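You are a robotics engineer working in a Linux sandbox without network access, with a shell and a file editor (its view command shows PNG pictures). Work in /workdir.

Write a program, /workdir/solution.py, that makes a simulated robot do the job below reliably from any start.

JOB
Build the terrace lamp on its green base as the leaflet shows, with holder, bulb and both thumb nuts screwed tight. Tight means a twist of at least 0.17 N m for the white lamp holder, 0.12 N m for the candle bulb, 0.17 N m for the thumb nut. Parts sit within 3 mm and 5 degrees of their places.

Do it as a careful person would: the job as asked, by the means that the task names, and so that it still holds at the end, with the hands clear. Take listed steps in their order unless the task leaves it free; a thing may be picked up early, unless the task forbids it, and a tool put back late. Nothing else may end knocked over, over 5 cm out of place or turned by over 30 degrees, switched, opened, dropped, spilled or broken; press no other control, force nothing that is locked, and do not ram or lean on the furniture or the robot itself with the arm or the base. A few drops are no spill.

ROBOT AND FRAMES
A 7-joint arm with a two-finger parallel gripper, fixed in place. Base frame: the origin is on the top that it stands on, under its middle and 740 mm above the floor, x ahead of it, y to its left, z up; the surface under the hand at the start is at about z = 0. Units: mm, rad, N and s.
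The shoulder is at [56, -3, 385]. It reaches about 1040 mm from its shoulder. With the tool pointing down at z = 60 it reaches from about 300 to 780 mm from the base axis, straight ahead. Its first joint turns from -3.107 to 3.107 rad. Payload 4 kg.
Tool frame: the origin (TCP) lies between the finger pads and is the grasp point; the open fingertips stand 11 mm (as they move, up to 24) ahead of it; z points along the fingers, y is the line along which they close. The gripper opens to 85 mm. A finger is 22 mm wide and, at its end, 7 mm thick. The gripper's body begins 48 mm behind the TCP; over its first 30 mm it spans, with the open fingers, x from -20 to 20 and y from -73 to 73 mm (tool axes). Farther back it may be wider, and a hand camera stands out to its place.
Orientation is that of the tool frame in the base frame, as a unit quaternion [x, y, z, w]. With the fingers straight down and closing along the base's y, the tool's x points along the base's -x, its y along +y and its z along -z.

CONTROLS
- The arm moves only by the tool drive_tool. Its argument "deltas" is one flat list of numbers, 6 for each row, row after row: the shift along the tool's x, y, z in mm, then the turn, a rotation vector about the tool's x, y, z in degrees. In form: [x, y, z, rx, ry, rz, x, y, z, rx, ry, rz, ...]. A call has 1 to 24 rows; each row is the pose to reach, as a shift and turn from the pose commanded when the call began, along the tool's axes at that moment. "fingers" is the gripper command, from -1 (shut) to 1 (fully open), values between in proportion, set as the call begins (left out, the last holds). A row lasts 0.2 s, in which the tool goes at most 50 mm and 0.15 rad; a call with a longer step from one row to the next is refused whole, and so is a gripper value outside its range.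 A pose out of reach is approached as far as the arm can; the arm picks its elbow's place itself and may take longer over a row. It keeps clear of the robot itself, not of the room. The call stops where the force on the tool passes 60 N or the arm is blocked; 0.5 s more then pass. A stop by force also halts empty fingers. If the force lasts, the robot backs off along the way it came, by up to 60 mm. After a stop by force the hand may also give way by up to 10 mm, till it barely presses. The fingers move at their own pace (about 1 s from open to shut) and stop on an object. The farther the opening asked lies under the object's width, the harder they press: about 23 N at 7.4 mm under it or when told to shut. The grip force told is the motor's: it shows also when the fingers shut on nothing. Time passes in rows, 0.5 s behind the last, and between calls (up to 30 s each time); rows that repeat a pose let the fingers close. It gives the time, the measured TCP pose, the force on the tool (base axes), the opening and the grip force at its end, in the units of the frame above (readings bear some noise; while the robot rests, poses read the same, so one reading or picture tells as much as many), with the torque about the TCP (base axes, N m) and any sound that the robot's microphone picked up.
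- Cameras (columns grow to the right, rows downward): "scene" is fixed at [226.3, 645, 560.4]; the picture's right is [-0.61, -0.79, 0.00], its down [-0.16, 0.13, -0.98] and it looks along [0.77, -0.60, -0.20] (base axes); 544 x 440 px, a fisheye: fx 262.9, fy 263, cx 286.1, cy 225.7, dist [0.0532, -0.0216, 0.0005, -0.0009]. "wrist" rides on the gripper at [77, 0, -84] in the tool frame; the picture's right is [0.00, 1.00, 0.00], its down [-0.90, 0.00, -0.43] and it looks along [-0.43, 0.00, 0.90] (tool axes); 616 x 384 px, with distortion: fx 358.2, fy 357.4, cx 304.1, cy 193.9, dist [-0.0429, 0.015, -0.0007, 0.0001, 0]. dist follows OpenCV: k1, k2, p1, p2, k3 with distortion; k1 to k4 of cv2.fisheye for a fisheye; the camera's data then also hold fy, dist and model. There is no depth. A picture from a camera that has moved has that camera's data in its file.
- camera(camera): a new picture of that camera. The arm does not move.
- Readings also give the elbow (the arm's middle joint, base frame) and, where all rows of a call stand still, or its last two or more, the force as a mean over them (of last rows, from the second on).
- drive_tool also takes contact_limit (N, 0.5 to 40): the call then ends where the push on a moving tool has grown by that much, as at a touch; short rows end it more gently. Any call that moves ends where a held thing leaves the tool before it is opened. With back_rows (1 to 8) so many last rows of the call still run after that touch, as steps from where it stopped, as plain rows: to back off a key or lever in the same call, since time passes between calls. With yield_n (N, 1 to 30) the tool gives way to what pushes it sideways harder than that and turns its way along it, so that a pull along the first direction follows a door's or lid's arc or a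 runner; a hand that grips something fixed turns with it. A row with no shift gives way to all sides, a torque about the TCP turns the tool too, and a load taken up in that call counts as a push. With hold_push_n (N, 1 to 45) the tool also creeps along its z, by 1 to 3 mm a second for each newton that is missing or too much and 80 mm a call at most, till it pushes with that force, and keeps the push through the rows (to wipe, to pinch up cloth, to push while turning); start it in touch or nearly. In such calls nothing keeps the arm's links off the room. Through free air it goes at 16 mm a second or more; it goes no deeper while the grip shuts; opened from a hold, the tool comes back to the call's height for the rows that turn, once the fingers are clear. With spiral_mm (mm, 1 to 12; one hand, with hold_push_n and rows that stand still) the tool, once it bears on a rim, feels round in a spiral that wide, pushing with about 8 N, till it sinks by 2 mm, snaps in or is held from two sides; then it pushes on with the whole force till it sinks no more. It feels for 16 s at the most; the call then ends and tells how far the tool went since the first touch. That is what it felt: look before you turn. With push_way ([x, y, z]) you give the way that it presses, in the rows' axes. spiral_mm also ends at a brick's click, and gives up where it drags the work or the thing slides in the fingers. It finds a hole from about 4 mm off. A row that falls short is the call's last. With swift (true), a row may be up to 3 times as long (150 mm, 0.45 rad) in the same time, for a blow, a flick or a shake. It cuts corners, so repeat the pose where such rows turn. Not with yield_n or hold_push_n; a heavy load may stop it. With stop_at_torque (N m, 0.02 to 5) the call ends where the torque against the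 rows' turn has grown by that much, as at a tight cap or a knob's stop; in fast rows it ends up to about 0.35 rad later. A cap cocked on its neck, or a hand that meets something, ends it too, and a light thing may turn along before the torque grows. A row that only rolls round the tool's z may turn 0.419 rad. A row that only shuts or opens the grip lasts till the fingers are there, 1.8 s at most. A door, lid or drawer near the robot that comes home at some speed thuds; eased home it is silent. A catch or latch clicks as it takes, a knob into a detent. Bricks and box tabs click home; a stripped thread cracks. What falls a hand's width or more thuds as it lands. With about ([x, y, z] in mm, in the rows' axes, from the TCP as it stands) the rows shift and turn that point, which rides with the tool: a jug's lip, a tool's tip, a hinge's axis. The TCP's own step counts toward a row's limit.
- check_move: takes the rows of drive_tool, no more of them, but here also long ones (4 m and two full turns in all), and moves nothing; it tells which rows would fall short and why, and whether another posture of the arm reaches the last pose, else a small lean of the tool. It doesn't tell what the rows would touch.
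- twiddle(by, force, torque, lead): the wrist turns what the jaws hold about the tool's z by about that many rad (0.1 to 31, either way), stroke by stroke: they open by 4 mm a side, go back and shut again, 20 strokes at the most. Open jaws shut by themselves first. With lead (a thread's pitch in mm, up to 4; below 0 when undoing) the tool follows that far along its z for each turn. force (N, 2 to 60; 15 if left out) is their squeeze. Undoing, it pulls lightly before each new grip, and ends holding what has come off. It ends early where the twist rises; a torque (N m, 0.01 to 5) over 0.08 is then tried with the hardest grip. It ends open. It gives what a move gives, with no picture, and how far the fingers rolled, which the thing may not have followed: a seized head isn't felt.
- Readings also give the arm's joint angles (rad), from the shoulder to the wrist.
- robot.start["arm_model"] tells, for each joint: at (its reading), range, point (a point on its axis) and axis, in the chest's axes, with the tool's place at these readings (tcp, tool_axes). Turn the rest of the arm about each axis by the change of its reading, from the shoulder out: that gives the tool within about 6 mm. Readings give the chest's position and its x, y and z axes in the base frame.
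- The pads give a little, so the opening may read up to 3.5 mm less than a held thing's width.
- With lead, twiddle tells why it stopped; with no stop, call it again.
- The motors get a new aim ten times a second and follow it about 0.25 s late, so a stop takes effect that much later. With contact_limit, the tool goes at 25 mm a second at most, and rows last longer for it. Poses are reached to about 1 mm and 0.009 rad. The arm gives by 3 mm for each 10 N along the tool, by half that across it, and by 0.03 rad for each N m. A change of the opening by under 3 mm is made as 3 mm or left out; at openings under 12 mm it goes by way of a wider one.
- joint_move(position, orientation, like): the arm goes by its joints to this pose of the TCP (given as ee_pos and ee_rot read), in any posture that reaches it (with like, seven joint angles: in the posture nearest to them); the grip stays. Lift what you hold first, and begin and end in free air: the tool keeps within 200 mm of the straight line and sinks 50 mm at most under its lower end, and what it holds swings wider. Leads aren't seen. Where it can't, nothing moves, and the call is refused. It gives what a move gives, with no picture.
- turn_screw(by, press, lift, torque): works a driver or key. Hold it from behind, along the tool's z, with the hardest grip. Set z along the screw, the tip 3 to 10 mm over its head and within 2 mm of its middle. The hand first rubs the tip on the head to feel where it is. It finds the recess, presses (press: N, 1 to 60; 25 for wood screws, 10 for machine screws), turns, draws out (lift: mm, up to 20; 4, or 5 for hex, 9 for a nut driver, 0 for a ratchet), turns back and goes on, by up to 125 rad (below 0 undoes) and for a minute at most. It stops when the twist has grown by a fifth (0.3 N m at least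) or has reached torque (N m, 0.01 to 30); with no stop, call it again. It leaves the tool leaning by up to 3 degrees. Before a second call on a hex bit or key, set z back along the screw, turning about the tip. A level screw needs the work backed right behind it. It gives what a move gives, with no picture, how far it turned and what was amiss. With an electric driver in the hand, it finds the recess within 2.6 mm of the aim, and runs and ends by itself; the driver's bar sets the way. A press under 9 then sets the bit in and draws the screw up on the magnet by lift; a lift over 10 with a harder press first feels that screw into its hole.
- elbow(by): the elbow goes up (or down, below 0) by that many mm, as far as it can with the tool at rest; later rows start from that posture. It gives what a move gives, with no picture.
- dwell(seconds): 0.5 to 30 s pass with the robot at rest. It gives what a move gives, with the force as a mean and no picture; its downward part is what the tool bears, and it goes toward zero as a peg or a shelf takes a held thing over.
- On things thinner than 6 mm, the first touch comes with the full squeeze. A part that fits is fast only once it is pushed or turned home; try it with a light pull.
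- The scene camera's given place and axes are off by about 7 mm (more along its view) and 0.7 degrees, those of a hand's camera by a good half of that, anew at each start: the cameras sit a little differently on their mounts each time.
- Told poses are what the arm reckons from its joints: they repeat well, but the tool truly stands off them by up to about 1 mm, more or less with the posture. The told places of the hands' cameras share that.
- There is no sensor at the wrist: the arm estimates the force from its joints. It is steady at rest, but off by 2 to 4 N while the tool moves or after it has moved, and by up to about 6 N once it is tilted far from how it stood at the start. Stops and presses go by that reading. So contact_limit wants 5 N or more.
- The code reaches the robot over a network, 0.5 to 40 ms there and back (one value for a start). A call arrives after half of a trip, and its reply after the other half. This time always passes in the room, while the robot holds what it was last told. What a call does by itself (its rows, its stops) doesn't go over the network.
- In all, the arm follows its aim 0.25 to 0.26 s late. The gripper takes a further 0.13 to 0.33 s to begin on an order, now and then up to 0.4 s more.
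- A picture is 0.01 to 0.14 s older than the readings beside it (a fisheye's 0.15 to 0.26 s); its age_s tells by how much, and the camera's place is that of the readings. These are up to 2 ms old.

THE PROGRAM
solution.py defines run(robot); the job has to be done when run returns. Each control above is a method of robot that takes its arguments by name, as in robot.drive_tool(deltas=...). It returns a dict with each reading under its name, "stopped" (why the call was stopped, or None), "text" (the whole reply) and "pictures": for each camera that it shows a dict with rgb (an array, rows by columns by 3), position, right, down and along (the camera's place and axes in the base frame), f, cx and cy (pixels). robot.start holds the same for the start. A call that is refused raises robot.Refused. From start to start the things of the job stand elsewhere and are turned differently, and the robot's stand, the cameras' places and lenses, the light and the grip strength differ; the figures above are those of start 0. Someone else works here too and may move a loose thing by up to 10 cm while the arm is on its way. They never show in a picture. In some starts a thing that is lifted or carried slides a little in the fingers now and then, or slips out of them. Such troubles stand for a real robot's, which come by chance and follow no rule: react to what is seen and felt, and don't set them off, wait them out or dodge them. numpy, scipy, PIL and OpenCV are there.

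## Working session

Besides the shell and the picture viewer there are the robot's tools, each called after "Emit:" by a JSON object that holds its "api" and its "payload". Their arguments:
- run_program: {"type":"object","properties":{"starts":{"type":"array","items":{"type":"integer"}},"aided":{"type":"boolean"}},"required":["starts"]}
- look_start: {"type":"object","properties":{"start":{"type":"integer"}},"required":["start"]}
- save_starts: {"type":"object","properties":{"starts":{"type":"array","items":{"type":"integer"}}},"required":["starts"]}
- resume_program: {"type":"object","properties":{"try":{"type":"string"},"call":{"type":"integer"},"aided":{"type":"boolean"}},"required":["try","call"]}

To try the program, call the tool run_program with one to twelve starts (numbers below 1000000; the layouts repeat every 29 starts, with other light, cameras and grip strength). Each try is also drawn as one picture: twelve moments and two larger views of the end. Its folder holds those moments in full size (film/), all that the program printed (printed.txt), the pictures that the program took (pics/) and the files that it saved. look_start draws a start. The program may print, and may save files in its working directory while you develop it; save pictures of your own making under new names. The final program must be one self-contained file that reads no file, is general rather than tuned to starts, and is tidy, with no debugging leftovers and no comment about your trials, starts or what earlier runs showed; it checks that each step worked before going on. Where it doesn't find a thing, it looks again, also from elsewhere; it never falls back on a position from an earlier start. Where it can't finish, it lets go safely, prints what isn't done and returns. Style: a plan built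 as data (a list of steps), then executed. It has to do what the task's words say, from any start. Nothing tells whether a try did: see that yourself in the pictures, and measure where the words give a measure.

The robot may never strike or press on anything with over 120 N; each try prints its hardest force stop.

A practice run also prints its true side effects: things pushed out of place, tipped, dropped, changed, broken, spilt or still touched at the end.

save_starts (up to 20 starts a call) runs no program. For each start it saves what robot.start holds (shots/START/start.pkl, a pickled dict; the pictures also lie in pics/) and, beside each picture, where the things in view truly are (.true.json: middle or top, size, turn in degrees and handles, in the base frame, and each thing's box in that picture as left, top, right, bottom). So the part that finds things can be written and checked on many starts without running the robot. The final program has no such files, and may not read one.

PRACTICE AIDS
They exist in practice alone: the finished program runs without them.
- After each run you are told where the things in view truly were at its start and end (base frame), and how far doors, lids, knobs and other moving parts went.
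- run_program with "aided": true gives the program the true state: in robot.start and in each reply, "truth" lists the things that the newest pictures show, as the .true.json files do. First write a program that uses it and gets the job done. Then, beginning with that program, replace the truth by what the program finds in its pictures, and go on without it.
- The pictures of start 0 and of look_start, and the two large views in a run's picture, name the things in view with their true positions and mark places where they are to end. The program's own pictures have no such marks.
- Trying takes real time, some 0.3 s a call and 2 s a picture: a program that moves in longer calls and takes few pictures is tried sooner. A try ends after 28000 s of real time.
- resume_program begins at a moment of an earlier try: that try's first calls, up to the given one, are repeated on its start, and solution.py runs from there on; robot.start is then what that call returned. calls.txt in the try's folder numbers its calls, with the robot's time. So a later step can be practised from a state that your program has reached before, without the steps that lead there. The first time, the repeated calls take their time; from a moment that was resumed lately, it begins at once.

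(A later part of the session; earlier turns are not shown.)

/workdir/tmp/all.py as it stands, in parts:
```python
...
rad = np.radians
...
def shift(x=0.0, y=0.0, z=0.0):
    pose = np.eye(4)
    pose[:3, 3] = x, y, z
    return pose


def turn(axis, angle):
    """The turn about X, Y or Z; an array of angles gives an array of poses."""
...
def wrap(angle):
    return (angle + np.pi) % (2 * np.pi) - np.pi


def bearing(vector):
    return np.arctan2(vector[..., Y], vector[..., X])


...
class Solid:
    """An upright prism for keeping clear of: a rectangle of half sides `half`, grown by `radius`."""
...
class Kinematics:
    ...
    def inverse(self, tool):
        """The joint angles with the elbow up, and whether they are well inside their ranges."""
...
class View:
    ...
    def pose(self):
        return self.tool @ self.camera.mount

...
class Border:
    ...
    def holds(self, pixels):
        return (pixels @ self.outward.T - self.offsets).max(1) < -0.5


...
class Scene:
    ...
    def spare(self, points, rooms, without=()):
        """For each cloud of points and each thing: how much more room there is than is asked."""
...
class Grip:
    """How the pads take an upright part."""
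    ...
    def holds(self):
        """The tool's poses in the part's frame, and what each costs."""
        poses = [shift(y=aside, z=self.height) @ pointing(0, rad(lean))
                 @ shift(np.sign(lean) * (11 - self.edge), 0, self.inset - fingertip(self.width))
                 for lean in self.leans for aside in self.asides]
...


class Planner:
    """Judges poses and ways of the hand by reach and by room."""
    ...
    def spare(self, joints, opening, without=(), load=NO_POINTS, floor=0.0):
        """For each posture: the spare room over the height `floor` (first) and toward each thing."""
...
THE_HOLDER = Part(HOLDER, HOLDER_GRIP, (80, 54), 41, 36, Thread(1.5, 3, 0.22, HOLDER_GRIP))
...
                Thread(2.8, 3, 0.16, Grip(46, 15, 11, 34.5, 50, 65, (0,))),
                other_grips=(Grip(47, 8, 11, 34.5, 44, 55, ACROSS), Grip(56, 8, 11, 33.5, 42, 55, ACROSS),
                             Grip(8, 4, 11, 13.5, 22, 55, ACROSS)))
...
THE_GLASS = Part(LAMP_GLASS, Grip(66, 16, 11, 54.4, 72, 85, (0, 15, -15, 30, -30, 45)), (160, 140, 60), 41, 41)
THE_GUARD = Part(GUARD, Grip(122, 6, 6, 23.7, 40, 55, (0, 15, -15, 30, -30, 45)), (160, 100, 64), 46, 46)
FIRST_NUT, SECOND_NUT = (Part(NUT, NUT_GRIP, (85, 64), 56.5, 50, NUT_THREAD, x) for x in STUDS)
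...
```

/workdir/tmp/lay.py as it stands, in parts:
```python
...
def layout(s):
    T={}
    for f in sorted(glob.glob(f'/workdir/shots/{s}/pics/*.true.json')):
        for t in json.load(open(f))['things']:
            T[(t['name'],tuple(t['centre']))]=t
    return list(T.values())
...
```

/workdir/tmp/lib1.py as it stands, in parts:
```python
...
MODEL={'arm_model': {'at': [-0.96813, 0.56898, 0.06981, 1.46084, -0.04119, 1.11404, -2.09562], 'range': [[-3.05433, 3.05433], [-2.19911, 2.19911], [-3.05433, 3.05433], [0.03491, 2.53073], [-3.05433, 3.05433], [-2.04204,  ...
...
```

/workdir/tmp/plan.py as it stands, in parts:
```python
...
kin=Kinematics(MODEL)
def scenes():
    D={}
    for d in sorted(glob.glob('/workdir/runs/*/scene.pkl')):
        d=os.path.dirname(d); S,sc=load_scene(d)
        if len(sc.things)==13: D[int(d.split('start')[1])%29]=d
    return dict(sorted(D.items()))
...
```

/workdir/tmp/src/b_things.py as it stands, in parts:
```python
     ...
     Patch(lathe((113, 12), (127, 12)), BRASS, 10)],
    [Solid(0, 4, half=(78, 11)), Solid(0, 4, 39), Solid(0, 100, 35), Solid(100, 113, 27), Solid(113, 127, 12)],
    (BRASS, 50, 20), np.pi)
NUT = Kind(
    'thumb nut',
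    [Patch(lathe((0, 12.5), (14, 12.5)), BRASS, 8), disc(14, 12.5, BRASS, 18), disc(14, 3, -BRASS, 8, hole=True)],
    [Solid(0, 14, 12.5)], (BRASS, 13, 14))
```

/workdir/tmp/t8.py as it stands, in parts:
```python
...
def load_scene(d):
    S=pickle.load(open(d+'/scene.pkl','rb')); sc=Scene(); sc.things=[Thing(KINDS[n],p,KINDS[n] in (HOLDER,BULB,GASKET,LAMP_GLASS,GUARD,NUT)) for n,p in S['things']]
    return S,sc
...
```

```bash
cd /workdir; cat tmp/src/f_plan.py tmp/src/h_plan.py tmp/z_dev.py
```

```text
# ---------------------------------------------------------------- choosing grips and ways

SPINS = turn(Z, rad(np.arange(0, 360, 15)))
NO_POINTS = np.zeros((0, 3))
HOVER = 150.0       # the height that the hand and its load keep between places


@dataclass(frozen=True)
class Grip:
    """How the pads take an upright part."""
    height: float       # of the gripped spot, over the part's foot
    inset: float        # of that spot from the fingertips
    edge: float         # of that spot from the lower edge of leaning pads
    width: float        # of the part there
    opening: float      # of the fingers before they shut
    standoff: float     # how far back along the fingers the hand is clear of the part
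    leans: tuple        # in degrees, the best first
    asides: tuple = (0.0,)

    def holds(self):
        """The tool's poses in the part's frame, and what each costs."""
        poses = [shift(y=aside, z=self.height) @ pointing(0, rad(lean))
                 @ shift(np.sign(lean) * (11 - self.edge), 0, self.inset - fingertip(self.width))
                 for lean in self.leans for aside in self.asides]
        return np.array(poses), 0.2 * (np.arange(len(poses)) // len(self.asides))


class Planner:
    """Judges poses and ways of the hand by reach and by room."""

    def __init__(self, kinematics, scene):
        self.kinematics, self.scene = kinematics, scene

    def spare(self, joints, opening, without=(), load=NO_POINTS, floor=0.0):
        """For each posture: the spare room over the height `floor` (first) and toward each thing."""
        tool, wrist, elbow = self.kinematics.forward(joints)
        hand, rooms = hand_points(round(opening))
        forearm = np.moveaxis(np.linspace(wrist, elbow, 6), 0, -2)
        points = np.concatenate([apply(tool, np.r_[hand, load]), forearm], -2)
        rooms = np.r_[rooms, np.full(len(load), 8.0), np.full(6, 55.0)]
        table = (points[..., Z] - floor - rooms).min(-1, keepdims=True, initial=AMPLE)
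        return np.concatenate([table, self.scene.spare(points, rooms, without)], -1)

    def cost(self, paths, opening, without=()):
        """For each path of tool poses: how cramped and awkward it is; infinite if it can't be taken."""
        joints, fine = self.kinematics.follow(paths)
        joints, costs = joints[fine], np.full(fine.shape, np.inf)
        spare = self.spare(joints, opening, without).min(-2)
        awkward = (0.15 * twist(joints) + 0.3 * np.exp(-(joints[..., 5] / 0.3) ** 2)
                   + 0.3 * (joints[..., 3] - 1.4) ** 4 + 8 * np.abs(paths[fine][..., Z, Y])).max(-1)
        cramped = ((1 - spare[:, 1:] / AMPLE) ** 2).sum(-1)
        costs[fine] = np.where(spare.min(-1) >= 0, awkward + cramped, np.inf)
        return costs

    def hover(self, tool, load=NO_POINTS, level=HOVER):
        """The pose raised until the hand and its load are above `level`."""
        lowest = apply(tool, np.r_[hand_points(40)[0], load])[..., Z].min(-1)
        return self.kinematics.raised(tool, np.maximum(level - lowest, 0))

    def visit_cost(self, tools, grip, without=()):
        """The cost of reaching each pose along the open fingers and leaving it upward with a load."""
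        ready = tools @ shift(z=-grip.standoff)
        inward = [self.hover(ready), self.kinematics.raised(ready, 35)]
        inward += [tools @ shift(z=-grip.standoff * part) for part in (1, 0.6, 0.3, 0)]
        upward = [self.kinematics.raised(tools, height) for height in (0, 20, 50, 100, HOVER)]
        return (self.cost(np.stack(inward, -3), grip.opening, without)
                + self.cost(np.stack(upward, -3), grip.width, without)) / 2

    def hold_for(self, thing, grip, place, under=()):
        """The best pose of the tool on the thing by which it can also be set at `place`, or None."""
        holds, costs = grip.holds()
        holds = SPINS @ holds[:, None]
        taking = self.visit_cost(thing.pose @ holds, grip, [thing])
        if np.isinf(taking.min()):
            return None
        setting = self.visit_cost(place @ holds, grip, [thing, *under])
        alike = len(turns_alike(thing.kind))
        total = costs[:, None] + taking + np.tile(setting.reshape(len(holds), alike, -1).min(1), alike)
        return holds.reshape(-1, 4, 4)[total.argmin()] if np.isfinite(total.min()) else None

    def free_places(self, thing, spots):
        """Poses in which the thing could rest on the spots with room round it, the roomiest spots first."""
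        lowest = apply(thing.pose, thing.kind.hull)[:, Z].min()
        level = shift(*-thing.middle[:2], -lowest if lowest > 5 else 0) @ thing.pose
        turns = SPINS[::3] if yaw_span(thing.kind, level) else SPINS[:1]
        reach = np.linalg.norm(apply(level, thing.kind.hull)[:, :2], axis=1).max()
        rooms = np.array([[self.scene.spare(spot[None] + (0, 0, 5), reach + room, [thing]).min() > 0
                           for room in (15, 35, 60, 90)] for spot in spots]).sum(1)
        return [shift(*spots[i]) @ spin @ level for i in np.argsort(-rooms, kind='stable')[:4] if rooms[i] for spin in turns]

    def relay_for(self, thing, part, spots, place, under):
        """A grip, a hold and a place on the table from which the thing can be taken to `place`."""
        places, start = self.free_places(thing, spots), thing.pose
        for stop in places:
            thing.pose = stop
            onward = self.hold_for(thing, part.grip, place, under)
            thing.pose = start
            for grip in (part.grip, *part.other_grips) if onward is not None else ():
                hold = self.hold_for(thing, grip, stop)
                if hold is not None:
                    return grip, hold, stop
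        raise Trouble(f'the hand has no room to take the {thing.kind.name}')

    def stroke_for(self, thing, grip):
        """A pose of the tool on a nut, and how far the hand can turn it clockwise from there."""
        holds, costs = grip.holds()
        holds = SPINS @ holds[:, None]
        tools = thing.pose @ holds
        entries = self.visit_cost(tools, grip, [thing])
        options = []
        for count in range(2, 8):
            arcs = np.stack([np.roll(tools, i, 1) for i in range(count + 1)], -3)
            total = costs[:, None] + entries + self.cost(arcs, grip.opening, [thing]) + 20 / count
            options.append((total.min(), holds.reshape(-1, 4, 4)[total.argmin()], count * rad(15)))
        total, hold, arc = min(options, key=lambda option: option[0])
        if not np.isfinite(total):
            raise Trouble(f'the hand has no room to turn the {thing.kind.name}')
        return hold, arc

    def route(self, pose, joints, goal, opening, without=(), load=NO_POINTS):
        """Postures that lead to the goal by the lowest way that is clear, else by the clearest."""
        routes = []
        for level in (0, 200, 260, 330, 400):
            stops = [joints]
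            for stop in (self.hover(pose, load, level), self.hover(goal, load, level), goal):
                if apart(stop, pose) > 1 or stop is goal:
                    end = self.kinematics.inverse(stop)[0]
                    change = np.abs(end - stops[-1])
                    if change.max() > 1e-3:
                        stops += list(np.linspace(stops[-1], end, int(change[:6].max() / 0.9) + 2)[1:])
            path = np.concatenate([np.linspace(a, b, 14)[1:] for a, b in zip(stops, stops[1:] + stops[-1:])])
            spare = self.spare(path, opening, without, load, HOVER - 25).min(-1)
            routes.append((spare.min() - min(spare[0], spare[-1], 8), stops[1:]))
            if routes[-1][0] >= -0.5:
                break
        return max(routes, key=lambda item: item[0])[1]


def turns_alike(kind):
    """The turns about its axis that leave a thing as it is."""
    return SPINS[::round(kind.period / rad(15)) or 1]


# ---------------------------------------------------------------- the plan

ACROSS = (-100, 100, -85, 85, -115, 115, -130, 130)
HOLDER_GRIP = Grip(24, 8, 11, 29, 44, 55, (0, 15, -15, 30, -30, 45))
NUT_GRIP = Grip(9, 4.8, 4.8, 24, 34, 55, (25, -25, 35, -35, 15, -15, 45))
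NUT_THREAD = Thread(1.0, 6.5, 0.22, NUT_GRIP)

THE_HOLDER = Part(HOLDER, HOLDER_GRIP, (80, 54), 41, 36, Thread(1.5, 3, 0.22, HOLDER_GRIP))
THE_BULB = Part(BULB, Grip(47, 8, 11, 34.5, 46, 65, (-45, -55, -65, -35, -75, 65, 75)), (100, 73), 58, 50,
                Thread(2.8, 3, 0.16, Grip(46, 15, 11, 34.5, 50, 65, (0,))),
                other_grips=(Grip(47, 8, 11, 34.5, 44, 55, ACROSS), Grip(56, 8, 11, 33.5, 42, 55, ACROSS),
                             Grip(8, 4, 11, 13.5, 22, 55, ACROSS)))
THE_GASKET = Part(GASKET, Grip(3, 3.2, 3.2, 5.6, 14, 55, (40, 50, 30, 58, -30), (26, -26)), (140,), 125, 36)
THE_GLASS = Part(LAMP_GLASS, Grip(66, 16, 11, 54.4, 72, 85, (0, 15, -15, 30, -30, 45)), (160, 140, 60), 41, 41)
THE_GUARD = Part(GUARD, Grip(122, 6, 6, 23.7, 40, 55, (0, 15, -15, 30, -30, 45)), (160, 100, 64), 46, 46)
FIRST_NUT, SECOND_NUT = (Part(NUT, NUT_GRIP, (85, 64), 56.5, 50, NUT_THREAD, x) for x in STUDS)

PLAN = [
    ('find the base and the parts', Builder.survey),
    ('set the holder on the base', Builder.mount, THE_HOLDER),
    ('screw the holder tight', Builder.screw_from_above, THE_HOLDER),
    ('set the bulb in the holder', Builder.mount, THE_BULB),
    ('screw the bulb tight', Builder.screw_from_above, THE_BULB),
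    ('lay the gasket round the collar', Builder.mount, THE_GASKET),
    ('stand the glass on the gasket', Builder.mount, THE_GLASS),
    ('put the guard over the glass and the studs', Builder.mount, THE_GUARD),
    ('set the first thumb nut on its stud', Builder.mount, FIRST_NUT),
    ('screw the first thumb nut tight', Builder.screw_from_the_side, FIRST_NUT),
    ('set the second thumb nut on its stud', Builder.mount, SECOND_NUT),
    ('screw the second thumb nut tight', Builder.screw_from_the_side, SECOND_NUT),
]


def run(robot):
    builder = Builder(robot)
    for number, (text, action, *parts) in enumerate(PLAN):
        try:
            action(builder, *parts)
        except Trouble as trouble:
            print(f'Could not {text}: {trouble}.')
            return
    print('The lamp is built.')


# ---- development hooks
import pickle, time, traceback
np.set_printoptions(precision=1, suppress=True, linewidth=200)
LOG = open('log.txt', 'w'); REC = []
def log(*a): print(*a, file=LOG, flush=True)
def vec(p): return to_vector(p) * [1, 1, 1, 57.3, 57.3, 57.3]
def hook(cls, name, after=None, before=None):
    f = getattr(cls, name)
    def g(self, *a, **k):
        if before: before(self, *a, **k)
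        r = f(self, *a, **k)
        if after: after(self, r, *a, **k)
        return r
    setattr(cls, name, g)
class Spy:
    def __init__(s, r): s.r = r; s.n = 0; s.start = r.start; s.Refused = r.Refused; s.last = r.start; s.truth = []; s.pic = 0
    def __getattr__(s, name):
        def g(**k):
            try: o = getattr(s.r, name)(**k)
            except s.r.Refused as e: log('   REFUSED', name, e); raise
            s.n += 1
            if name == 'camera': s.truth = o.get('truth', []); s.pic += 1
            else: s.last = o
            if o.get('stopped') or o.get('sound') or 'out of reach' in o['text']:
                log(f'   [{s.n}] {name} stop:', (o.get('stopped') or '')[:70], o.get('sound') or '', 'REACH' * ('out of reach' in o['text']), o.get('force'), o.get('fingers rolled', ''))
            return o
        return g
def tr(b, thing):
    T = [t for t in b.arm.robot.truth if t['name'] == thing.kind.name]
    c = apply(thing.pose, np.array([[0, 0, thing.kind.solids[-1].high / 2]]))[0]
    if not T: return ''
    t = min(T, key=lambda t: np.linalg.norm(c - t['centre']))
    return f"err {c - t['centre']} tilt {t['tilt']}"
def after_check(b, r):
    view, sight, poses, scores = r
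    log(f'   load p{b.arm.robot.pic} c{b.arm.robot.n} w{b.arm.opening}', vec(b.in_hand @ inv(b.gripped))[3:], (b.in_hand - b.gripped)[:3, 3], np.round(scores, 2).tolist(), 'at', vec(inv(b.base.pose) @ b.load.pose)[:3], round(np.degrees(slant(b.load.pose)), 1), 'base', vec(inv(b.surveyed_base) @ b.base.pose)[[0, 1, 5]], tr(b, b.load))
    REC.append(dict(tag='load', kind=b.load.kind.name, pic=b.arm.robot.pic, tool=view.tool, opening=view.opening, pose=b.load.pose, nominal=view.tool @ b.gripped, base=b.base.pose, things=[(x.kind.name, x.pose) for x in b.scene.things], truth=b.arm.robot.truth))
hook(Builder, 'check_load', after_check)
def before_reach(b, thing, hold, grip):
    t = thing.pose @ hold; q = b.kinematics.inverse(t)[0]
    log('  reach', thing.kind.name, t[:3, 3], 'lean', round(np.degrees(np.arcsin(t[2, 0]))), 'q', q, f'c{b.arm.robot.n}')
hook(Builder, 'reach', lambda b, r, thing, *a: log('   reached', tr(b, thing)), before_reach)
_fit = fit
def fit(sights, guess, spread, *a, **k):
    p = _fit(sights, guess, spread, *a, **k)
    if spread[2] == 4:
        b = B[0]; v = sights[0].view
        log(f'   inspect p{b.arm.robot.pic}', vec(inv(guess) @ p)[:5], score(sights, p)[0].round(2), round(sights[0].share(p), 2), [(t['centre'], t['tilt']) for t in b.arm.robot.truth if np.linalg.norm(t['centre'] - guess[:3, 3]) < 70 and KN[t['name']].patches is sights[0].patches])
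        REC.append(dict(tag='inspect', kind=[n for n in KN if KN[n].patches is sights[0].patches][0], pic=b.arm.robot.pic, tool=v.tool, opening=v.opening, pose=p, nominal=guess, base=b.base.pose, things=[(x.kind.name, x.pose) for x in b.scene.things], truth=b.arm.robot.truth))
    return p
KN = {k.name: k for k in (STAND, WALL, BASE, LEAFLET, BLOCK, BATTEN, HOLDER, BULB, GASKET, LAMP_GLASS, GUARD, NUT)}
B = []
hook(Builder, '__init__', lambda b, *a: B.append(b))
def wrapstep(text, action):
    def g(b, *a):
        log(f'== {text} c{b.arm.robot.n} t{b.arm.robot.last["t"]} cpu{time.process_time():.0f}')
        try: action(b, *a)
        except Trouble as e: log('   TROUBLE', e, f'c{b.arm.robot.n} p{b.arm.robot.pic}', [f.name for f in traceback.extract_tb(e.__traceback__)][1:]); raise
        if action.__name__ == 'survey':
            pickle.dump(dict(things=[(x.kind.name, x.pose) for x in b.scene.things], told=b.arm.camera.told_mount, mount=b.arm.camera.mount), open('scene.pkl', 'wb'))
            log('   base', b.base.pose[:2, 3], [x.kind.name.split()[-1] for x in b.scene.things if x.kind.blob])
    return g
PLAN[:] = [(t, wrapstep(t, a), *p) for t, a, *p in PLAN]
_run = run
def run(robot):
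    try: _run(Spy(robot))
    finally: pickle.dump(REC, open('rec.pkl', 'wb'))
```

```bash
cd /workdir; cat tmp/src/g_job.py
```

```text
# ---------------------------------------------------------------- doing the job

@dataclass(frozen=True)
class Thread:
    pitch: float
    turns: float        # from resting on the thread to being home
    torque: float       # to tighten with, a margin over what is asked
    grip: Grip


@dataclass(frozen=True, eq=False)
class Part:
    """A part of the lamp and its way onto the base. Heights are those of its foot."""
    kind: Kind
    grip: Grip
    looks: tuple        # where the hand stops to look on the way down
    release: float      # where it is let go
    seat: float         # where it ends
    thread: Thread = None
    x: float = 0.0
    other_grips: tuple = ()     # for moving it to a free spot, where it can't be taken for mounting


MISSES = [(0, 0), (0, 0), (1.5, 0), (-1.5, 0), (0, 1.5), (0, -1.5)]


class Builder:
    """The actions that the plan is made of."""

    def __init__(self, robot):
        self.arm, self.scene = Arm(robot), Scene()
        self.kinematics = self.arm.kinematics
        self.planner = Planner(self.kinematics, self.scene)
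        self.base = None
        self.load = None        # the thing in the hand
        self.in_hand = None     # its pose in the tool frame
        self.mounted = {}       # the thing for each part that is on the base

    # moving about

    def load_points(self):
        return apply(self.in_hand, self.load.kind.hull) if self.load else NO_POINTS

    def rise(self):
        self.move(self.planner.hover(self.arm.pose, self.load_points()))

    def move(self, goal, **options):
        expect_no(self.arm.drive(goal, **options))

    def travel(self, goal):
        arm = self.arm
        for joints in self.planner.route(arm.pose, arm.joints, goal, arm.opening, [self.load], self.load_points()):
            expect_no(arm.swing(joints))

    def overview(self, azimuth, lean):
        """A view of the table from high up, or None if the hand has no room there."""
        joints = np.array([np.clip(azimuth, rad(-125), rad(70)), 0.12, 0, 1.65, 0, np.pi - 1.77 - lean, 0])
        if self.planner.spare(joints, self.arm.opening).min() < 0:
            return None
        self.travel(self.kinematics.forward(joints)[0])
        return self.arm.look()

    def aiming_at(self, point, distance, lean=0.0):
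        """The tool's poses all round a point from which the camera looks at it."""
        hand = SPINS @ pointing(0, lean)
        return shift(*point) @ hand @ inv(moved_to(np.eye(4), (CAMERA @ shift(z=distance))[:3, 3]))

    # finding the things

    def survey(self):
        views = self.find_base()
        azimuth = bearing(self.base.pose[:3, 3] - self.kinematics.shoulder)
        views += [self.overview(azimuth + side, rad(12)) for side in rad([30, 0, -30])]
        views += self.close_views()
        self.calibrate(views)
        self.find_leaflet(views)
        views += filter(None, [self.overview(azimuth + side, rad(33)) for side in rad([-30, 0, 30])])
        for kind in (GUARD, BLOCK, BATTEN, GASKET, HOLDER, NUT, NUT, BULB, LAMP_GLASS):
            pose = self.scene.find(kind, views, self.base.middle, 520)
            if pose is not None:
                self.scene.add(kind, pose, loose=kind not in (BLOCK, BATTEN))

    def find_base(self):
        home = bearing(self.kinematics.wrist_of(self.arm.pose))
        self.move(shift(z=120) @ self.arm.pose)
        for side in rad([0, 35, -35, 70, -70, 105, -105]):
            view = self.overview(home + side, rad(12))
            pose = view and self.scene.find(BASE, [view], self.kinematics.shoulder, 900)
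            if pose is not None:
                self.base = self.scene.add(BASE, pose)
                return [view]
        raise Trouble('the green base is nowhere to be seen')

    def close_views(self):
        """Views of the base from four sides."""
        tools = self.aiming_at(self.base.pose[:3, 3], 300)
        joints, reached = self.kinematics.inverse(tools)
        views = []
        for roll in rad([135, 45, -45, -135]):
            self.travel(tools[np.where(reached, np.abs(joints[:, 6] - roll), np.inf).argmin()])
            views.append(self.arm.look())
        return views

    def calibrate(self, views):
        bases = [Sight(view, BASE.patches, view.open_to_view()) for view in views]
        bases = [sight for sight in bases if sight.share(self.base.pose) > 0.4]
        fingers = [Sight(view, finger_patches(view.opening), view.open_to_view(fingers=False)) for view in views]
        self.base.pose = calibrate(self.arm.camera, bases, fingers, self.base.pose)
        self.surveyed_base = self.base.pose
        if score(bases, self.base.pose, grain=1.5)[0] < MATCH:
            raise Trouble('the views of the green base do not agree')

    def find_leaflet(self, views):
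        """The leaflet stands along one of the base's long sides, and the wall behind it."""
        sights = [Sight(view, LEAFLET.patches, view.open_to_view()) for view in views]
        guesses = [self.base.pose @ turn(Z, side) @ shift(x, 180) for side in (0, np.pi) for x in (-150, 0, 150)]
        found = [search(sights, guess, 100, rad(np.arange(-12, 13, 3)), 10) for guess in guesses]
        best = int(np.argmax([value for _, value in found]))
        leaflet = self.scene.add(LEAFLET, fit(sights, found[best][0], [10, 10, 1, 1e-4, 1e-4, 0.05], (10, 6, 4, 3)))
        if score(sights, leaflet.pose)[0] < 0.4:
            raise Trouble('the leaflet is nowhere to be seen')
        back = apply(inv(guesses[best]) @ leaflet.pose, box_points((-210, 210), (195, 195), (0, 0)))[:, Y].max()
        self.scene.add(WALL, guesses[best] @ shift(y=back))
        self.front = moved_to(guesses[best], self.base.pose[:3, 3])

    def views_of(self, point, distance):
        """Views of a point from one side after the other."""
        tools = np.concatenate([self.aiming_at(point, distance, rad(lean)) for lean in (0, 25, -20)])
        costs = self.planner.cost(tools[:, None], self.arm.opening) + np.repeat([0, 0.3, 0.3], len(SPINS))
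        while np.isfinite(costs.min()):
            tool = tools[costs.argmin()]
            self.travel(tool)
            yield self.arm.look()
            costs[tools[:, :3, X] @ tool[:3, X] > 0.4] = np.inf

    def seek(self, thing):
        """Looks for a thing round where it last was."""
        self.arm.grip(FULL_OPENING)
        for view in self.views_of(thing.middle * (1, 1, 0), 450):
            self.scene.refresh(view)
            if not thing.lost:
                return
        raise Trouble(f'the {thing.kind.name} is nowhere to be seen')

    def watch(self):
        """Looks at the loose things; gives those that were seen, unless one has been moved."""
        before = {thing: thing.pose for thing in self.scene.shown()}
        seen = self.scene.refresh(self.arm.look())
        for thing, pose in before.items():
            if thing.lost or apart(pose, thing.pose) > 8:
                raise Trouble(f'the {thing.kind.name} is not where it was')
        return seen

    def follow_base(self, view):
        """Takes the base's place from this view, so that the arm's errors in this posture cancel."""
        sight = self.scene.sight(view, self.base)
        pose = fit([sight], self.surveyed_base, [1, 1, 0.01, 1e-4, 1e-4, 0.004], (4, 3, 2, 2))
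        for thing in self.mounted.values():
            thing.pose = pose @ inv(self.base.pose) @ thing.pose
        self.base.pose = pose

    # taking a part and setting it on the base

    def place(self, part, height):
        return self.base.pose @ shift(x=part.x, z=height)

    def under(self, part):
        """The things on a part's own axis, which its grips are made to pass."""
        return [thing for other, thing in self.mounted.items() if other.x == part.x]

    def reach(self, thing, hold, grip):
        """Brings the open fingers round a thing, looking twice on the way."""
        ready = hold @ shift(z=-grip.standoff)
        self.travel(self.planner.hover(thing.pose @ ready))
        self.arm.grip(grip.opening)
        self.watch()
        self.move(thing.pose @ ready)
        if not thing.loose:
            self.follow_base(self.arm.look())
        elif thing not in self.watch():
            raise Trouble(f'the {thing.kind.name} is hidden from here')
        self.move(thing.pose @ hold @ shift(z=-25))
        self.move(thing.pose @ hold, step=3, contact_limit=10)

    def leave(self, grip):
        """Opens the fingers and draws them back."""
        self.arm.grip(grip.opening)
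        self.move(self.arm.pose @ shift(z=-grip.standoff), step=12)

    def check_grip(self, thing, grip):
        if abs(self.arm.opening - grip.width) > 3:
            raise Trouble(f'the {thing.kind.name} is not in the fingers')

    def lift(self, thing, hold, grip):
        self.reach(thing, hold, grip)
        self.arm.grip(0)
        self.check_grip(thing, grip)
        self.load, self.load_grip, self.in_hand, thing.loose = thing, grip, inv(hold), False
        self.gripped = self.in_hand
        self.check_load()
        self.move(shift(z=20) @ self.arm.pose, step=7)
        self.rise()

    def spots(self):
        """Places on the table in front of the base."""
        return apply(self.front, box_points((-210, 210), (-130, -220), (0, 0), spacing=35))

    def take(self, part):
        """Takes a part so that it can be mounted, by way of a free spot if need be."""
        for thing in [thing for thing in self.scene.things if thing.lost]:
            self.seek(thing)
        things = [thing for thing in self.scene.things if thing.loose and thing.kind is part.kind]
        if not things:
            raise Trouble(f'no {part.kind.name} is to be seen')
        thing, place = things[0], self.place(part, part.release)
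        hold = self.planner.hold_for(thing, part.grip, place, self.under(part))
        if hold is None:
            grip, hold, stop = self.planner.relay_for(thing, part, self.spots(), place, self.under(part))
            self.lift(thing, hold, grip)
            self.lay_down(stop)
            return self.take(part)
        self.lift(thing, hold, part.grip)

    def check_load(self):
        """Sees how the part sits in the fingers and where the base is."""
        view = self.arm.look()
        self.check_grip(self.load, self.load_grip)
        self.load.pose = view.tool @ self.in_hand
        sight, axes = self.scene.sight(view, self.load, any_colour=True), view.tool @ turn(X, np.pi / 2)
        spread = [1, 1, 0.3, 0.01, 0.01, 0.015]
        poses = [fit([sight], guess, spread, (6, 4, 3, 2, 2), axes) for guess in (view.tool @ self.gripped,)]
        scores = [score([sight], pose, grain=0.5)[0] for pose in poses]
        self.load.pose = poses[0]
        self.in_hand = inv(view.tool) @ self.load.pose
        self.follow_base(view)
        return view, sight, poses, scores

    def carry_over(self, place, under=(), height=0.0):
        """Carries the load to above a place; gives the turn about its axis with which it is to be set there."""
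        spins = turns_alike(self.load.kind)
        tools = place @ spins @ inv(self.in_hand)
        best = self.planner.visit_cost(tools, self.load_grip, [self.load, *under]).argmin()
        self.travel(self.planner.hover(self.kinematics.raised(tools[best], height), self.load_points()))
        self.check_load()
        return spins[best]

    def let_go(self):
        self.load.pose, self.load = self.arm.pose @ self.in_hand, None
        self.leave(self.load_grip)

    def lay_down(self, place):
        """Puts the load on the table."""
        place = place @ self.carry_over(place)
        self.move(shift(z=15) @ place @ inv(self.in_hand), step=8, contact_limit=8)
        self.arm.drive(shift(z=-2) @ place @ inv(self.in_hand), step=0.8, contact_limit=5)
        self.load.loose = True
        self.let_go()
        self.scene.refresh(self.arm.look())
        self.rise()

    def lower(self, part):
        """Brings the part in the hand down to where it is to be let go."""
        def tool_at(height, miss=(0, 0)):
            return self.place(part, height) @ shift(*miss) @ spin @ inv(self.in_hand)

        spin = self.carry_over(self.place(part, part.release), self.under(part), part.looks[0] - part.release)
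        looks = part.looks
        for miss in MISSES:
            for height in looks:
                self.move(tool_at(height), step=8, contact_limit=8)
                self.check_load()
            self.move(tool_at(looks[-1], miss))
            self.arm.drive(tool_at(part.release - 3, miss), step=0.8, contact_limit=6)
            self.check_load()
            if self.load.pose[Z, 3] < part.release + 1.5:
                return
            looks = looks[-1:]
        raise Trouble(f'the {part.kind.name} does not go down to its place')

    def inspect(self, part, height):
        """Checks from where the hand is, else from other sides, that the part sits at that height."""
        thing = self.mounted[part]
        thing.pose = self.place(part, height)

        def views():
            yield self.arm.look()
            self.rise()
            yield from self.views_of(thing.middle, 260)

        for view in views():
            self.follow_base(view)
            sight = self.scene.sight(view, thing)
            pose = fit([sight], thing.pose, [0.7, 0.7, 4, 0.02, 0.02, 1e-4], (6, 4, 3, 2, 2))
            self.inspected = view, sight, pose, thing.pose
            if score([sight], pose)[0] > 0.5 and apart(pose, thing.pose) < 2.5 and slant(pose) < rad(4):
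                return self.rise()
        raise Trouble(f'the {part.kind.name} is not seen in its place')

    def mount(self, part):
        if not self.load:
            self.take(part)
        self.lower(part)
        self.mounted[part] = self.load
        self.let_go()
        self.inspect(part, part.release if part.thread else part.seat)

    # screwing

    def screw_from_above(self, part):
        thing, thread = self.mounted[part], part.thread
        holds = SPINS @ thread.grip.holds()[0][0]
        self.reach(thing, holds[self.planner.visit_cost(thing.pose @ holds, thread.grip, [thing]).argmin()], thread.grip)
        for turns in (thread.turns + 1, 1):
            stop = self.arm.twiddle(2 * np.pi * turns, thread.pitch, thread.torque)
            if stop:
                break
        self.leave(thread.grip)
        if 'rose to the torque' not in (stop or ''):
            raise Trouble(stop or f'the {part.kind.name} does not get tight')
        self.inspect(part, part.seat)

    def screw_from_the_side(self, part):
        """Turns a nut in strokes of the leaning hand, until the shut fingers are forced over its corners."""
        def stroke(pieces):
            self.arm.grip(0)
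            self.check_grip(thing, grip)
            widths = [self.arm.opening]
            for _ in range(pieces):
                expect_no(self.arm.revolve(thing.pose[:3, 3], -arc / pieces))
                widths.append(self.arm.opening)
            self.arm.grip(grip.opening)
            expect_no(self.arm.revolve(thing.pose[:3, 3], arc))
            self.move(thing.pose @ hold)
            return (widths - np.minimum.accumulate(widths)).max()

        thing, grip = self.mounted[part], part.thread.grip
        thing.pose = self.place(part, part.seat)
        hold, arc = self.planner.stroke_for(thing, grip)
        self.reach(thing, hold, grip)
        for _ in range(int(2 * np.pi * part.thread.turns / arc)):
            stroke(1)
        tight = any(stroke(round(arc / rad(5))) > 0.9 for _ in range(int(4 * np.pi / arc)))
        self.leave(grip)
        if not tight:
            raise Trouble(f'the {part.kind.name} does not get tight')
        self.inspect(part, part.seat)


def expect_no(stop):
    if stop:
        raise Trouble(stop)
```

View /workdir/start0/pics/000_scene.png

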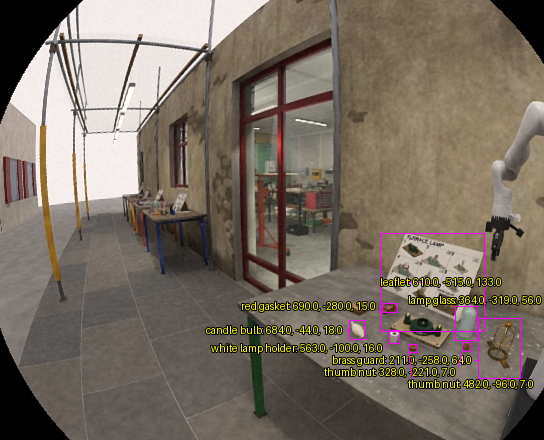

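```bash
cd /workdir/tmp; cat plan.py why.py rec.py dev.py t8.py; ls ../runs; ls ../runs/*/scene.pkl
```

```text
from dev import *
from t8 import load_scene
from lib1 import MODEL
kin=Kinematics(MODEL)
def scenes():
    D={}
    for d in sorted(glob.glob('/workdir/runs/*/scene.pkl')):
        d=os.path.dirname(d); S,sc=load_scene(d)
        if len(sc.things)==13: D[int(d.split('start')[1])%29]=d
    return dict(sorted(D.items()))
def lean(t): return round(np.degrees(np.arccos(-t[2,2]))*np.sign(t[2,0]+1e-9))
if __name__=='__main__':
  for s,d in scenes().items():
    if len(sys.argv)>1 and str(s) not in sys.argv[1:]: continue
    S,sc=load_scene(d); P=Planner(kin,sc); base=sc.things[1]; out=[]; t0=time.time()
    for part in (THE_HOLDER,THE_BULB,THE_GASKET,THE_GLASS,THE_GUARD,FIRST_NUT,SECOND_NUT):
        th=[t for t in sc.things if t.loose and t.kind is part.kind][0]; place=base.pose@shift(part.x,0,part.release)
        under=[t for t in sc.things if t.kind in (HOLDER,BULB,GASKET,LAMP_GLASS) and not t.loose and not part.x]; h=P.hold_for(th,part.grip,place,under); n=part.kind.name.split()[-1][:3]
        if h is None:
            b=Builder.__new__(Builder); w=[t for t in sc.things if t.kind is WALL][0]; b.front=moved_to(w.pose,base.pose[:3,3])
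            try:
                g,h1,stop=P.relay_for(th,part,b.spots(),place,under); n+=f' RELAY h{g.height}@{lean(th.pose@h1)}'; th.pose=stop; h=P.hold_for(th,part.grip,place,under)
            except Trouble: pass
        if h is None:
            H=SPINS@part.grip.holds()[0][:,None]
            out.append(f"{n} NONE take{np.isfinite(P.visit_cost(th.pose@H,part.grip,[th])).sum(1).tolist()} set{np.isfinite(P.visit_cost(place@H,part.grip,[th,*under])).sum(1).tolist()}")
        else: out.append(f"{n} {lean(th.pose@h)}/{P.visit_cost((th.pose@h)[None],part.grip,[th])[0]:.1f}")
        th.pose=base.pose@shift(part.x,0,part.seat); th.loose=False
        if part.kind is NUT:
            try: h,arc=P.stroke_for(th,part.grip); out[-1]+=f' arc{np.degrees(arc):.0f}@{lean(h)}'
            except Trouble: out[-1]+=' NOARC'
    print(s,' | '.join(out),round(time.time()-t0),flush=True)
from plan import *
def why(P,tool,opening,without):
    q,ok=kin.inverse(tool); H,R=hand_points(round(opening)); pts=apply(tool,H); out=[] if ok else [f'IK{q.round(1)}']
    i=(pts[:,2]-R).argmin()
    if pts[i,2]-R[i]<0: out.append(f'table {pts[i,2]-R[i]:.1f}@{H[i].round()}')
    for t in P.scene.things:
        if t in without: continue
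        l=apply(inv(t.pose),pts); d=np.array([s.distance(l)-R for s in t.kind.solids]); j,i=np.unravel_index(d.argmin(),d.shape)
        if d.min()<0: out.append(f'{t.kind.name.split()[-1]}{j} {d.min():.1f}@{H[i].round()}')
    return ' '.join(out)
if __name__=='__main__':
    D=scenes()
    def setup(s,upto):
        S,sc=load_scene(D[s]); P=Planner(kin,sc); base=sc.things[1]
        for part in (THE_HOLDER,THE_BULB,THE_GASKET,THE_GLASS,THE_GUARD,FIRST_NUT,SECOND_NUT):
            th=[t for t in sc.things if t.loose and t.kind is part.kind][0]
            if part is upto: return P,base,th
            th.pose=base.pose@shift(part.x,0,part.seat); th.loose=False
    def path(P,t,g,wo):
        r=t@shift(z=-g.standoff); out=[]
        for n,p,o in [('hov',P.hover(r),g.opening),('r35',kin.raised(r,35),g.opening),('rdy',r,g.opening),('mid',t@shift(z=-g.standoff*.3),g.opening),('at',t,g.opening)]+[(f'up{h}',kin.raised(t,h),g.width) for h in (0,20,50,100,150)]:
            w=why(P,p,o,wo)
            if w: out.append(n+': '+w)
        return ' ; '.join(out[:3])
    part=eval(sys.argv[1])
    for s in map(int,sys.argv[2].split(',')):
        P,base,th=setup(s,part); g=part.grip; H=g.holds()[0]
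        for k in eval(sys.argv[3]):
            T=th.pose@SPINS@H[k]
            for i in eval(sys.argv[4]):
                if T[i][2,2]<0: print(s,k,i,lean(T[i]),path(P,T[i],g,[th]))
"""rec.py RUN [filter-expr] [cols] : overlays of the recorded fits"""
from dev import *
from t8 import KINDS, load_scene
import pickle
def records(d):
    R=pickle.load(open(d+'/rec.pkl','rb')); S,_=load_scene(d)
    fs=sorted(glob.glob(d+'/pics/*wrist.png')); ps=[geo.load(f) for f in fs[:8]]
    cam=Camera(ps[0],np.eye(4)); cam.told_mount=S['told']; cam.mount=S['mount']
    for p in ps[1:]: cam.develop(p)
    class Rec(dict):
        def view(r): return View(cam,geo.load(fs[r['pic']]),r['opening'])
        def scene(r):
            sc=Scene(); sc.things=[Thing(KINDS[n],p) for n,p in r['things']]
            me=min([t for t in sc.things if t.kind.name==r['kind']],key=lambda t:apart(t.pose,r['pose'])); return sc,me
    return [Rec(r,run=d.split('/')[-1]) for r in R]
def picture(r,pose=None,half=(150,110),k=1.5):
    v=r.view(); sc,me=r.scene(); base=[t for t in sc.things if t.kind is BASE][0]; pose=r['pose'] if pose is None else pose
    return draw(v,[(me.kind.patches,pose,sc.sight(v,me).mask),(BASE.patches,base.pose,sc.sight(v,base).mask)],middle_of(me.kind.patches,pose),half,k,f"{r['run'][4:]} p{r['pic']} {r['tag']}")
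if __name__=='__main__':
    R=[r for d in sorted(glob.glob('/workdir/runs/'+sys.argv[1]+'*')) if os.path.exists(d+'/rec.pkl') and os.path.exists(d+'/scene.pkl') for r in records(d)]
    R=[r for r in R if eval(sys.argv[2] if len(sys.argv)>2 else '1',{},dict(r))]
    half=eval(sys.argv[4]) if len(sys.argv)>4 else (150,110)
    geo.sheet([picture(r,half=half,k=230/half[0]) for r in R[:16]],'/workdir/tmp/a.png',int(sys.argv[3]) if len(sys.argv)>3 else 4)
"""development helpers: load the modules as one namespace, load saved pictures, draw overlays"""
import sys, glob, json, os, time, re
sys.path[:0]=['/workdir/tmp']
import geo
from lay import layout
SRC=sorted(glob.glob('/workdir/tmp/src/*.py'))
exec(compile(''.join(open(f).read() for f in SRC),'/workdir/tmp/all.py','exec'))
open('/workdir/tmp/all.py','w').write(''.join(open(f).read() for f in SRC))
np.set_printoptions(precision=2,suppress=True,linewidth=200)
def load_run(d,opening=85.1):
    fs=sorted(glob.glob(d+'/pics/*wrist.png')); ps=[geo.load(f) for f in fs]
    told=Camera.told_pose(ps[0]); R=turn(Y,np.pi)
    tool=moved_to(R,told[:3,3]-R[:3,:3]@[76.7,0,-85.4])
    cam=Camera(ps[0],tool)
    return cam,[View(cam,p,opening) for p in ps[1:]],fs[1:]
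def draw(view,items,centre=None,half=(60,45),k=3,label=''):
    im=np.clip(view.rgb[:,:,::-1]*115,0,255).astype(np.uint8)
    if centre is None: o=np.zeros(2); size=(int(616*k),int(384*k))
    else: o=view.pixels(np.array([centre]))[0]-half; size=(int(2*half[0]*k),int(2*half[1]*k))
    im=cv2.warpAffine(im,np.array([[k,0,-o[0]*k],[0,k,-o[1]*k]],float),size,flags=cv2.INTER_CUBIC)
    for patches,pose,*mask in items:
        s=Sight(view,patches,mask[0] if mask else view.open_to_view()); ol=s.outline(inv(view.pose)@pose,2)
        px=view.pixels(apply(pose,ol.points)); ok=sample(s.mask,px[None])[0]
        for q,v in zip((px-o)*k,ok):
            if np.abs(q).max()<1e4: cv2.circle(im,(int(q[0]*16),int(q[1]*16)),14,(255,0,255) if v else (255,128,0),-1,cv2.LINE_AA,4)
    cv2.putText(im,label,(4,14),0,.5,(0,255,255),1,cv2.LINE_AA)
    return im
def truth(start,kind): return [t for t in layout(start%29) if t['name']==kind.name]
from dev import *
import pickle
KINDS={k.name:k for k in (STAND,WALL,BASE,LEAFLET,BLOCK,BATTEN,HOLDER,BULB,GASKET,LAMP_GLASS,GUARD,NUT)}
def load_scene(d):
    S=pickle.load(open(d+'/scene.pkl','rb')); sc=Scene(); sc.things=[Thing(KINDS[n],p,KINDS[n] in (HOLDER,BULB,GASKET,LAMP_GLASS,GUARD,NUT)) for n,p in S['things']]
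    return S,sc
if __name__=='__main__':
  ims=[]
  for d in sorted(glob.glob('/workdir/runs/034*')):
    s=int(d.split('start')[1]); cam,views,fs=load_run(d); S,sc=load_scene(d); cam.told_mount=S['told']; cam.mount=S['mount']
    for v,f in zip(views,fs): v.tool=cam.told_pose(geo.load(f))@inv(cam.told_mount)
    print(to_vector(inv(cam.told_mount)@cam.mount)*[1,1,1,57.3,57.3,57.3], to_vector(inv(CAMERA)@cam.mount)*[1,1,1,57.3,57.3,57.3])
    for t in sc.things:
        T=truth(s,t.kind)
        if T and t.loose:
            c=apply(t.pose,np.array([[0,0,42. if t.kind is BULB else 0]]))[0]; print('  ',t.kind.name,min([(c-x['centre'])[:2] for x in T],key=np.linalg.norm))
    for v in views[-7:-4]:
        ims.append(draw(v,[(t.kind.patches,t.pose) for t in sc.shown()]+[(finger_patches(85.1),v.tool,v.open_to_view(fingers=False))],k=1))
  geo.sheet(ims,'/workdir/tmp/a.png',3)
002_start1
004_start0
005_start0
006_start0
007_start0
008_start0
009_start0
010_start0
011_start0
012_start0
013_start0
014_start0
015_start0
016_start0
017_start0
018_start0
019_start0
020_start0
021_start0
022_start0
023_start0
024_start0
025_start0
026_start0
027_start0
028_start0
029_start0
030_start29
030_start30
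030_start31
030_start32
030_start33
030_start34
030_start35
030_start36
030_start37
030_start38
030_start39
030_start40
031_start29
031_start31
031_start37
032_start29
033_start29
033_start30
033_start31
033_start32
033_start33
033_start34
033_start35
033_start36
033_start37
033_start38
033_start39
033_start40
034_start0
034_start4
035_start0
036_start0
036_start1
036_start2
036_start3
../runs/033_start29/scene.pkl
../runs/033_start30/scene.pkl
../runs/033_start31/scene.pkl
../runs/033_start32/scene.pkl
../runs/033_start33/scene.pkl
../runs/033_start34/scene.pkl
../runs/033_start35/scene.pkl
../runs/033_start36/scene.pkl
../runs/033_start37/scene.pkl
../runs/033_start38/scene.pkl
../runs/033_start39/scene.pkl
../runs/033_start40/scene.pkl
../runs/034_start0/scene.pkl
../runs/034_start4/scene.pkl
../runs/035_start0/scene.pkl
../runs/036_start0/scene.pkl
../runs/036_start1/scene.pkl
../runs/036_start2/scene.pkl
../runs/036_start3/scene.pkl
```

```bash
cd /workdir/tmp; python - <<'E'
import re
p='src/b_things.py'; s=open(p).read()
s=s.replace("Solid(0, 100, 35), Solid(100, 113, 27), Solid(113, 127, 12)]","Solid(0, 96, 33.5), Solid(96, 106, 29), Solid(106, 113, 22),\n     Solid(113, 127, 12)]")
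open(p,'w').write(s)
E
cat > nut1.py <<'E'
from why import *
D=scenes()
for s in map(int,sys.argv[1:]):
    S,sc=load_scene(D[s]); P=Planner(kin,sc); base=sc.things[1]
    for part in (THE_HOLDER,THE_BULB,THE_GASKET,THE_GLASS,THE_GUARD,FIRST_NUT,SECOND_NUT):
        th=[t for t in sc.things if t.loose and t.kind is part.kind][0]
        th.pose=base.pose@shift(part.x,0,part.seat); th.loose=False
        if part.kind is NUT:
            print(s,part.x,th.pose[:3,3],'dist',np.linalg.norm(th.pose[:2,3]-kin.shoulder[:2]).round(),'out bearing rel',np.degrees(wrap(bearing(th.pose[:2,3]-base.pose[:2,3])-bearing(th.pose[:2,3]-kin.shoulder[:2]))).round())
            for ln in (0,10,15,20,25,35,45,-10,-15,-20,-25,-35):
                g=Grip(9,4.8,4.8,24,32,55,(ln,)); H=turn(Z,rad(np.arange(0,360,5)))@g.holds()[0][0]; T=th.pose@H
                q,ok=kin.inverse(T); sp=P.spare(q,32,[th]).min(-1)
                print(f'{ln:4}',''.join(('k' if not o else '#') if x>=0 else ('-' if x>-2 else '.') if o else ' ' for o,x in zip(ok,sp)))
E
python nut1.py 4 7
```

```text
4 -66.0 [556.12 119.4   50.32] dist 510.0 out bearing rel -14.0
   0 ..   ...................................................................
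  10 .    .-...........................................................-.....
  15 -    -##.........................................................##-----
  20 #kkkkk###.......................................................########
  25 #kkkkk####-...................................................-#########
  35 #kkkkk######-...............................................-###########
  45 kkkkkkkkk####--...........................................--#########kkk
 -10 ..  .............................-#####-................................
 -15 ... .........................###############............................
 -20 ............................#################...........................
 -25 ..  ......................-###################-.........................
 -35          ...............-#######################-.....................  
4 66.0 [424.12 119.51  50.32] dist 383.0 out bearing rel 162.0
   0 ...   ..................................................................
  10 ..     .......................-...........-.............................
  15 .      ......................##-----------##............................
  20 .      .....................#################...........................
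  25 .      ...................-#########kkkkkkkk##-.........................
  35         ................-########kkkkkkkkkkkkkk#-.......................
  45         ..............--#########kkkkkkkkkkkkkkk#--.....................
 -10 ###-.................................................................-##
 -15 kkkkkkkk.........................................................#######
 -20 kkkkkkkkk  .....................................................######kk
 -25 kkkkkkkk##  ..................................................-######k##
 -35 kkkkkkkkkkk#-...............................................-########kkk
7 -66.0 [ 526.4  -168.71   50.07] dist 496.0 out bearing rel 20.0
   0 ...................................................................   ..
  10 ......-...........................................................     .
  15 ------##.........................................................#k    -
  20 #########.......................................................##kkkkk#
  25 ##########-...................................................-###kkkkk#
  35 ############-...............................................-#####kkkkk#
  45 #############--...........................................--#####kkkkkkk
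 -10 .................................-#####-............................ ...
 -15 .............................###############........................ ...
 -20 ............................#################....................... ...
 -25 ..........................-###################-....................   ..
 -35   ......................-#######################-..............         
7 66.0 [ 394.4  -168.88   50.07] dist 375.0 out bearing rel -153.0
   0 ..................................................................   ...
  10 ..............................-...........-......................     ..
  15 .............................##-----------##....................      ..
  20 ............................#################...................      ..
  25 .......................... kkkkkkkkk##########-.................       .
  35 .......................  kkkkkkkkkkkkkk#########-..............        .
  45 ......................- kkkkkkkkkkkkkkk##########--............        .
 -10 ###-............................................................... .-##
 -15 ########......................................................   kkkkkkk
 -20 kk#######...................................................    kkkkkkkk
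 -25 ##########-................................................ .. kkkkkkkkk
 -35 kkk#########-..............................................  kkkkkkkkkkk
```

```bash
cd /workdir/tmp; cat lay.py; cat > nut2.py <<'E'
from dev import *
from lib1 import MODEL
print(np.array(MODEL['arm_model']['range']).T)
for s in range(29):
    b=[t for t in layout(s) if t['name']=='green base']
    if not b: print(s,'none'); continue
    b=b[0]; c=np.array(b['centre'][:2]); a=np.radians(b['turn'] if 'turn' in b else 0)
    d=[np.linalg.norm(c+x*np.array([np.cos(a),np.sin(a)])-(56,-3)) for x in (-66,66)]
    print(s,c,round(np.degrees(a)),np.round(d),end=' | ' if s%2==0 else '\n')
E
python nut2.py
```

```text
import json,glob,pickle,numpy as np,cv2
def layout(s):
    T={}
    for f in sorted(glob.glob(f'/workdir/shots/{s}/pics/*.true.json')):
        for t in json.load(open(f))['things']:
            T[(t['name'],tuple(t['centre']))]=t
    return list(T.values())
if __name__=='__main__':
    ims=[]
    for s in range(29):
        st=pickle.load(open(f'/workdir/shots/{s}/start.pkl','rb')); L=layout(s)
        im=np.full((400,330,3),255,np.uint8); k=.23
        P=lambda p:(int(70+p[0]*k),int(200-p[1]*k))
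        for r in (240,725): cv2.circle(im,P((60,0)),int(r*k),(200,200,200),1)
        cv2.circle(im,P((60,0)),10,(0,0,0),-1)
        row=[]
        for t in L:
            n=t['name'];c=t['centre']
            if n=='leaflet':
                b=cv2.boxPoints(((c[0],c[1]),(420,193),t['yaw'])); cv2.polylines(im,[np.array([P(x) for x in b])],True,(90,90,90),1); continue
            col={'red':(0,0,255),'lam':(255,200,0),'bra':(0,160,200),'whi':(120,120,120),'can':(255,0,255),'thu':(0,130,0)}[n[:3]]
            cv2.circle(im,P(c),max(2,int(t['size'][1]/2*k)),col,-1)
            if n[:3] in('bra','can'):
                d=np.array([np.cos(np.radians(t['yaw'])),np.sin(np.radians(t['yaw']))])*(78 if n[0]=='b' else 42); cv2.line(im,P(c[:2]-d),P(c[:2]+d),col,2)
            row.append(f"{n.split()[-1][:3]}{np.hypot(c[0]-60,c[1]):.0f}/{np.degrees(np.arctan2(c[1],c[0]-60)):.0f}")
        cv2.drawMarker(im,P(st['ee_pos']),(0,0,0),cv2.MARKER_CROSS,10)
        sc=st['pictures']['scene']['position']; cv2.drawMarker(im,P(sc),(255,0,0),cv2.MARKER_DIAMOND,10)
        cv2.putText(im,str(s),(5,20),0,.7,(0,0,0),2); cv2.rectangle(im,(0,0),(329,399),(0,0,0),1); ims.append(im)
        print(s,np.round(st['ee_pos']),np.round(sc),' '.join(row))
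    ims.append(ims[0]*0)
    cv2.imwrite('/workdir/tmp/a.png',np.vstack([np.hstack(ims[i:i+6]) for i in range(0,30,6)]))
[[-3.05 -2.2  -3.05  0.03 -3.05 -2.04 -3.05]
 [ 3.05  2.2   3.05  2.53  3.05  2.04  3.05]]
0 none
1 none
2 none
3 none
4 none
5 none
6 none
7 none
8 none
9 none
10 none
11 none
12 none
13 none
14 none
15 none
16 none
17 none
18 none
19 none
20 none
21 none
22 none
23 none
24 none
25 none
26 none
27 none
28 none
```

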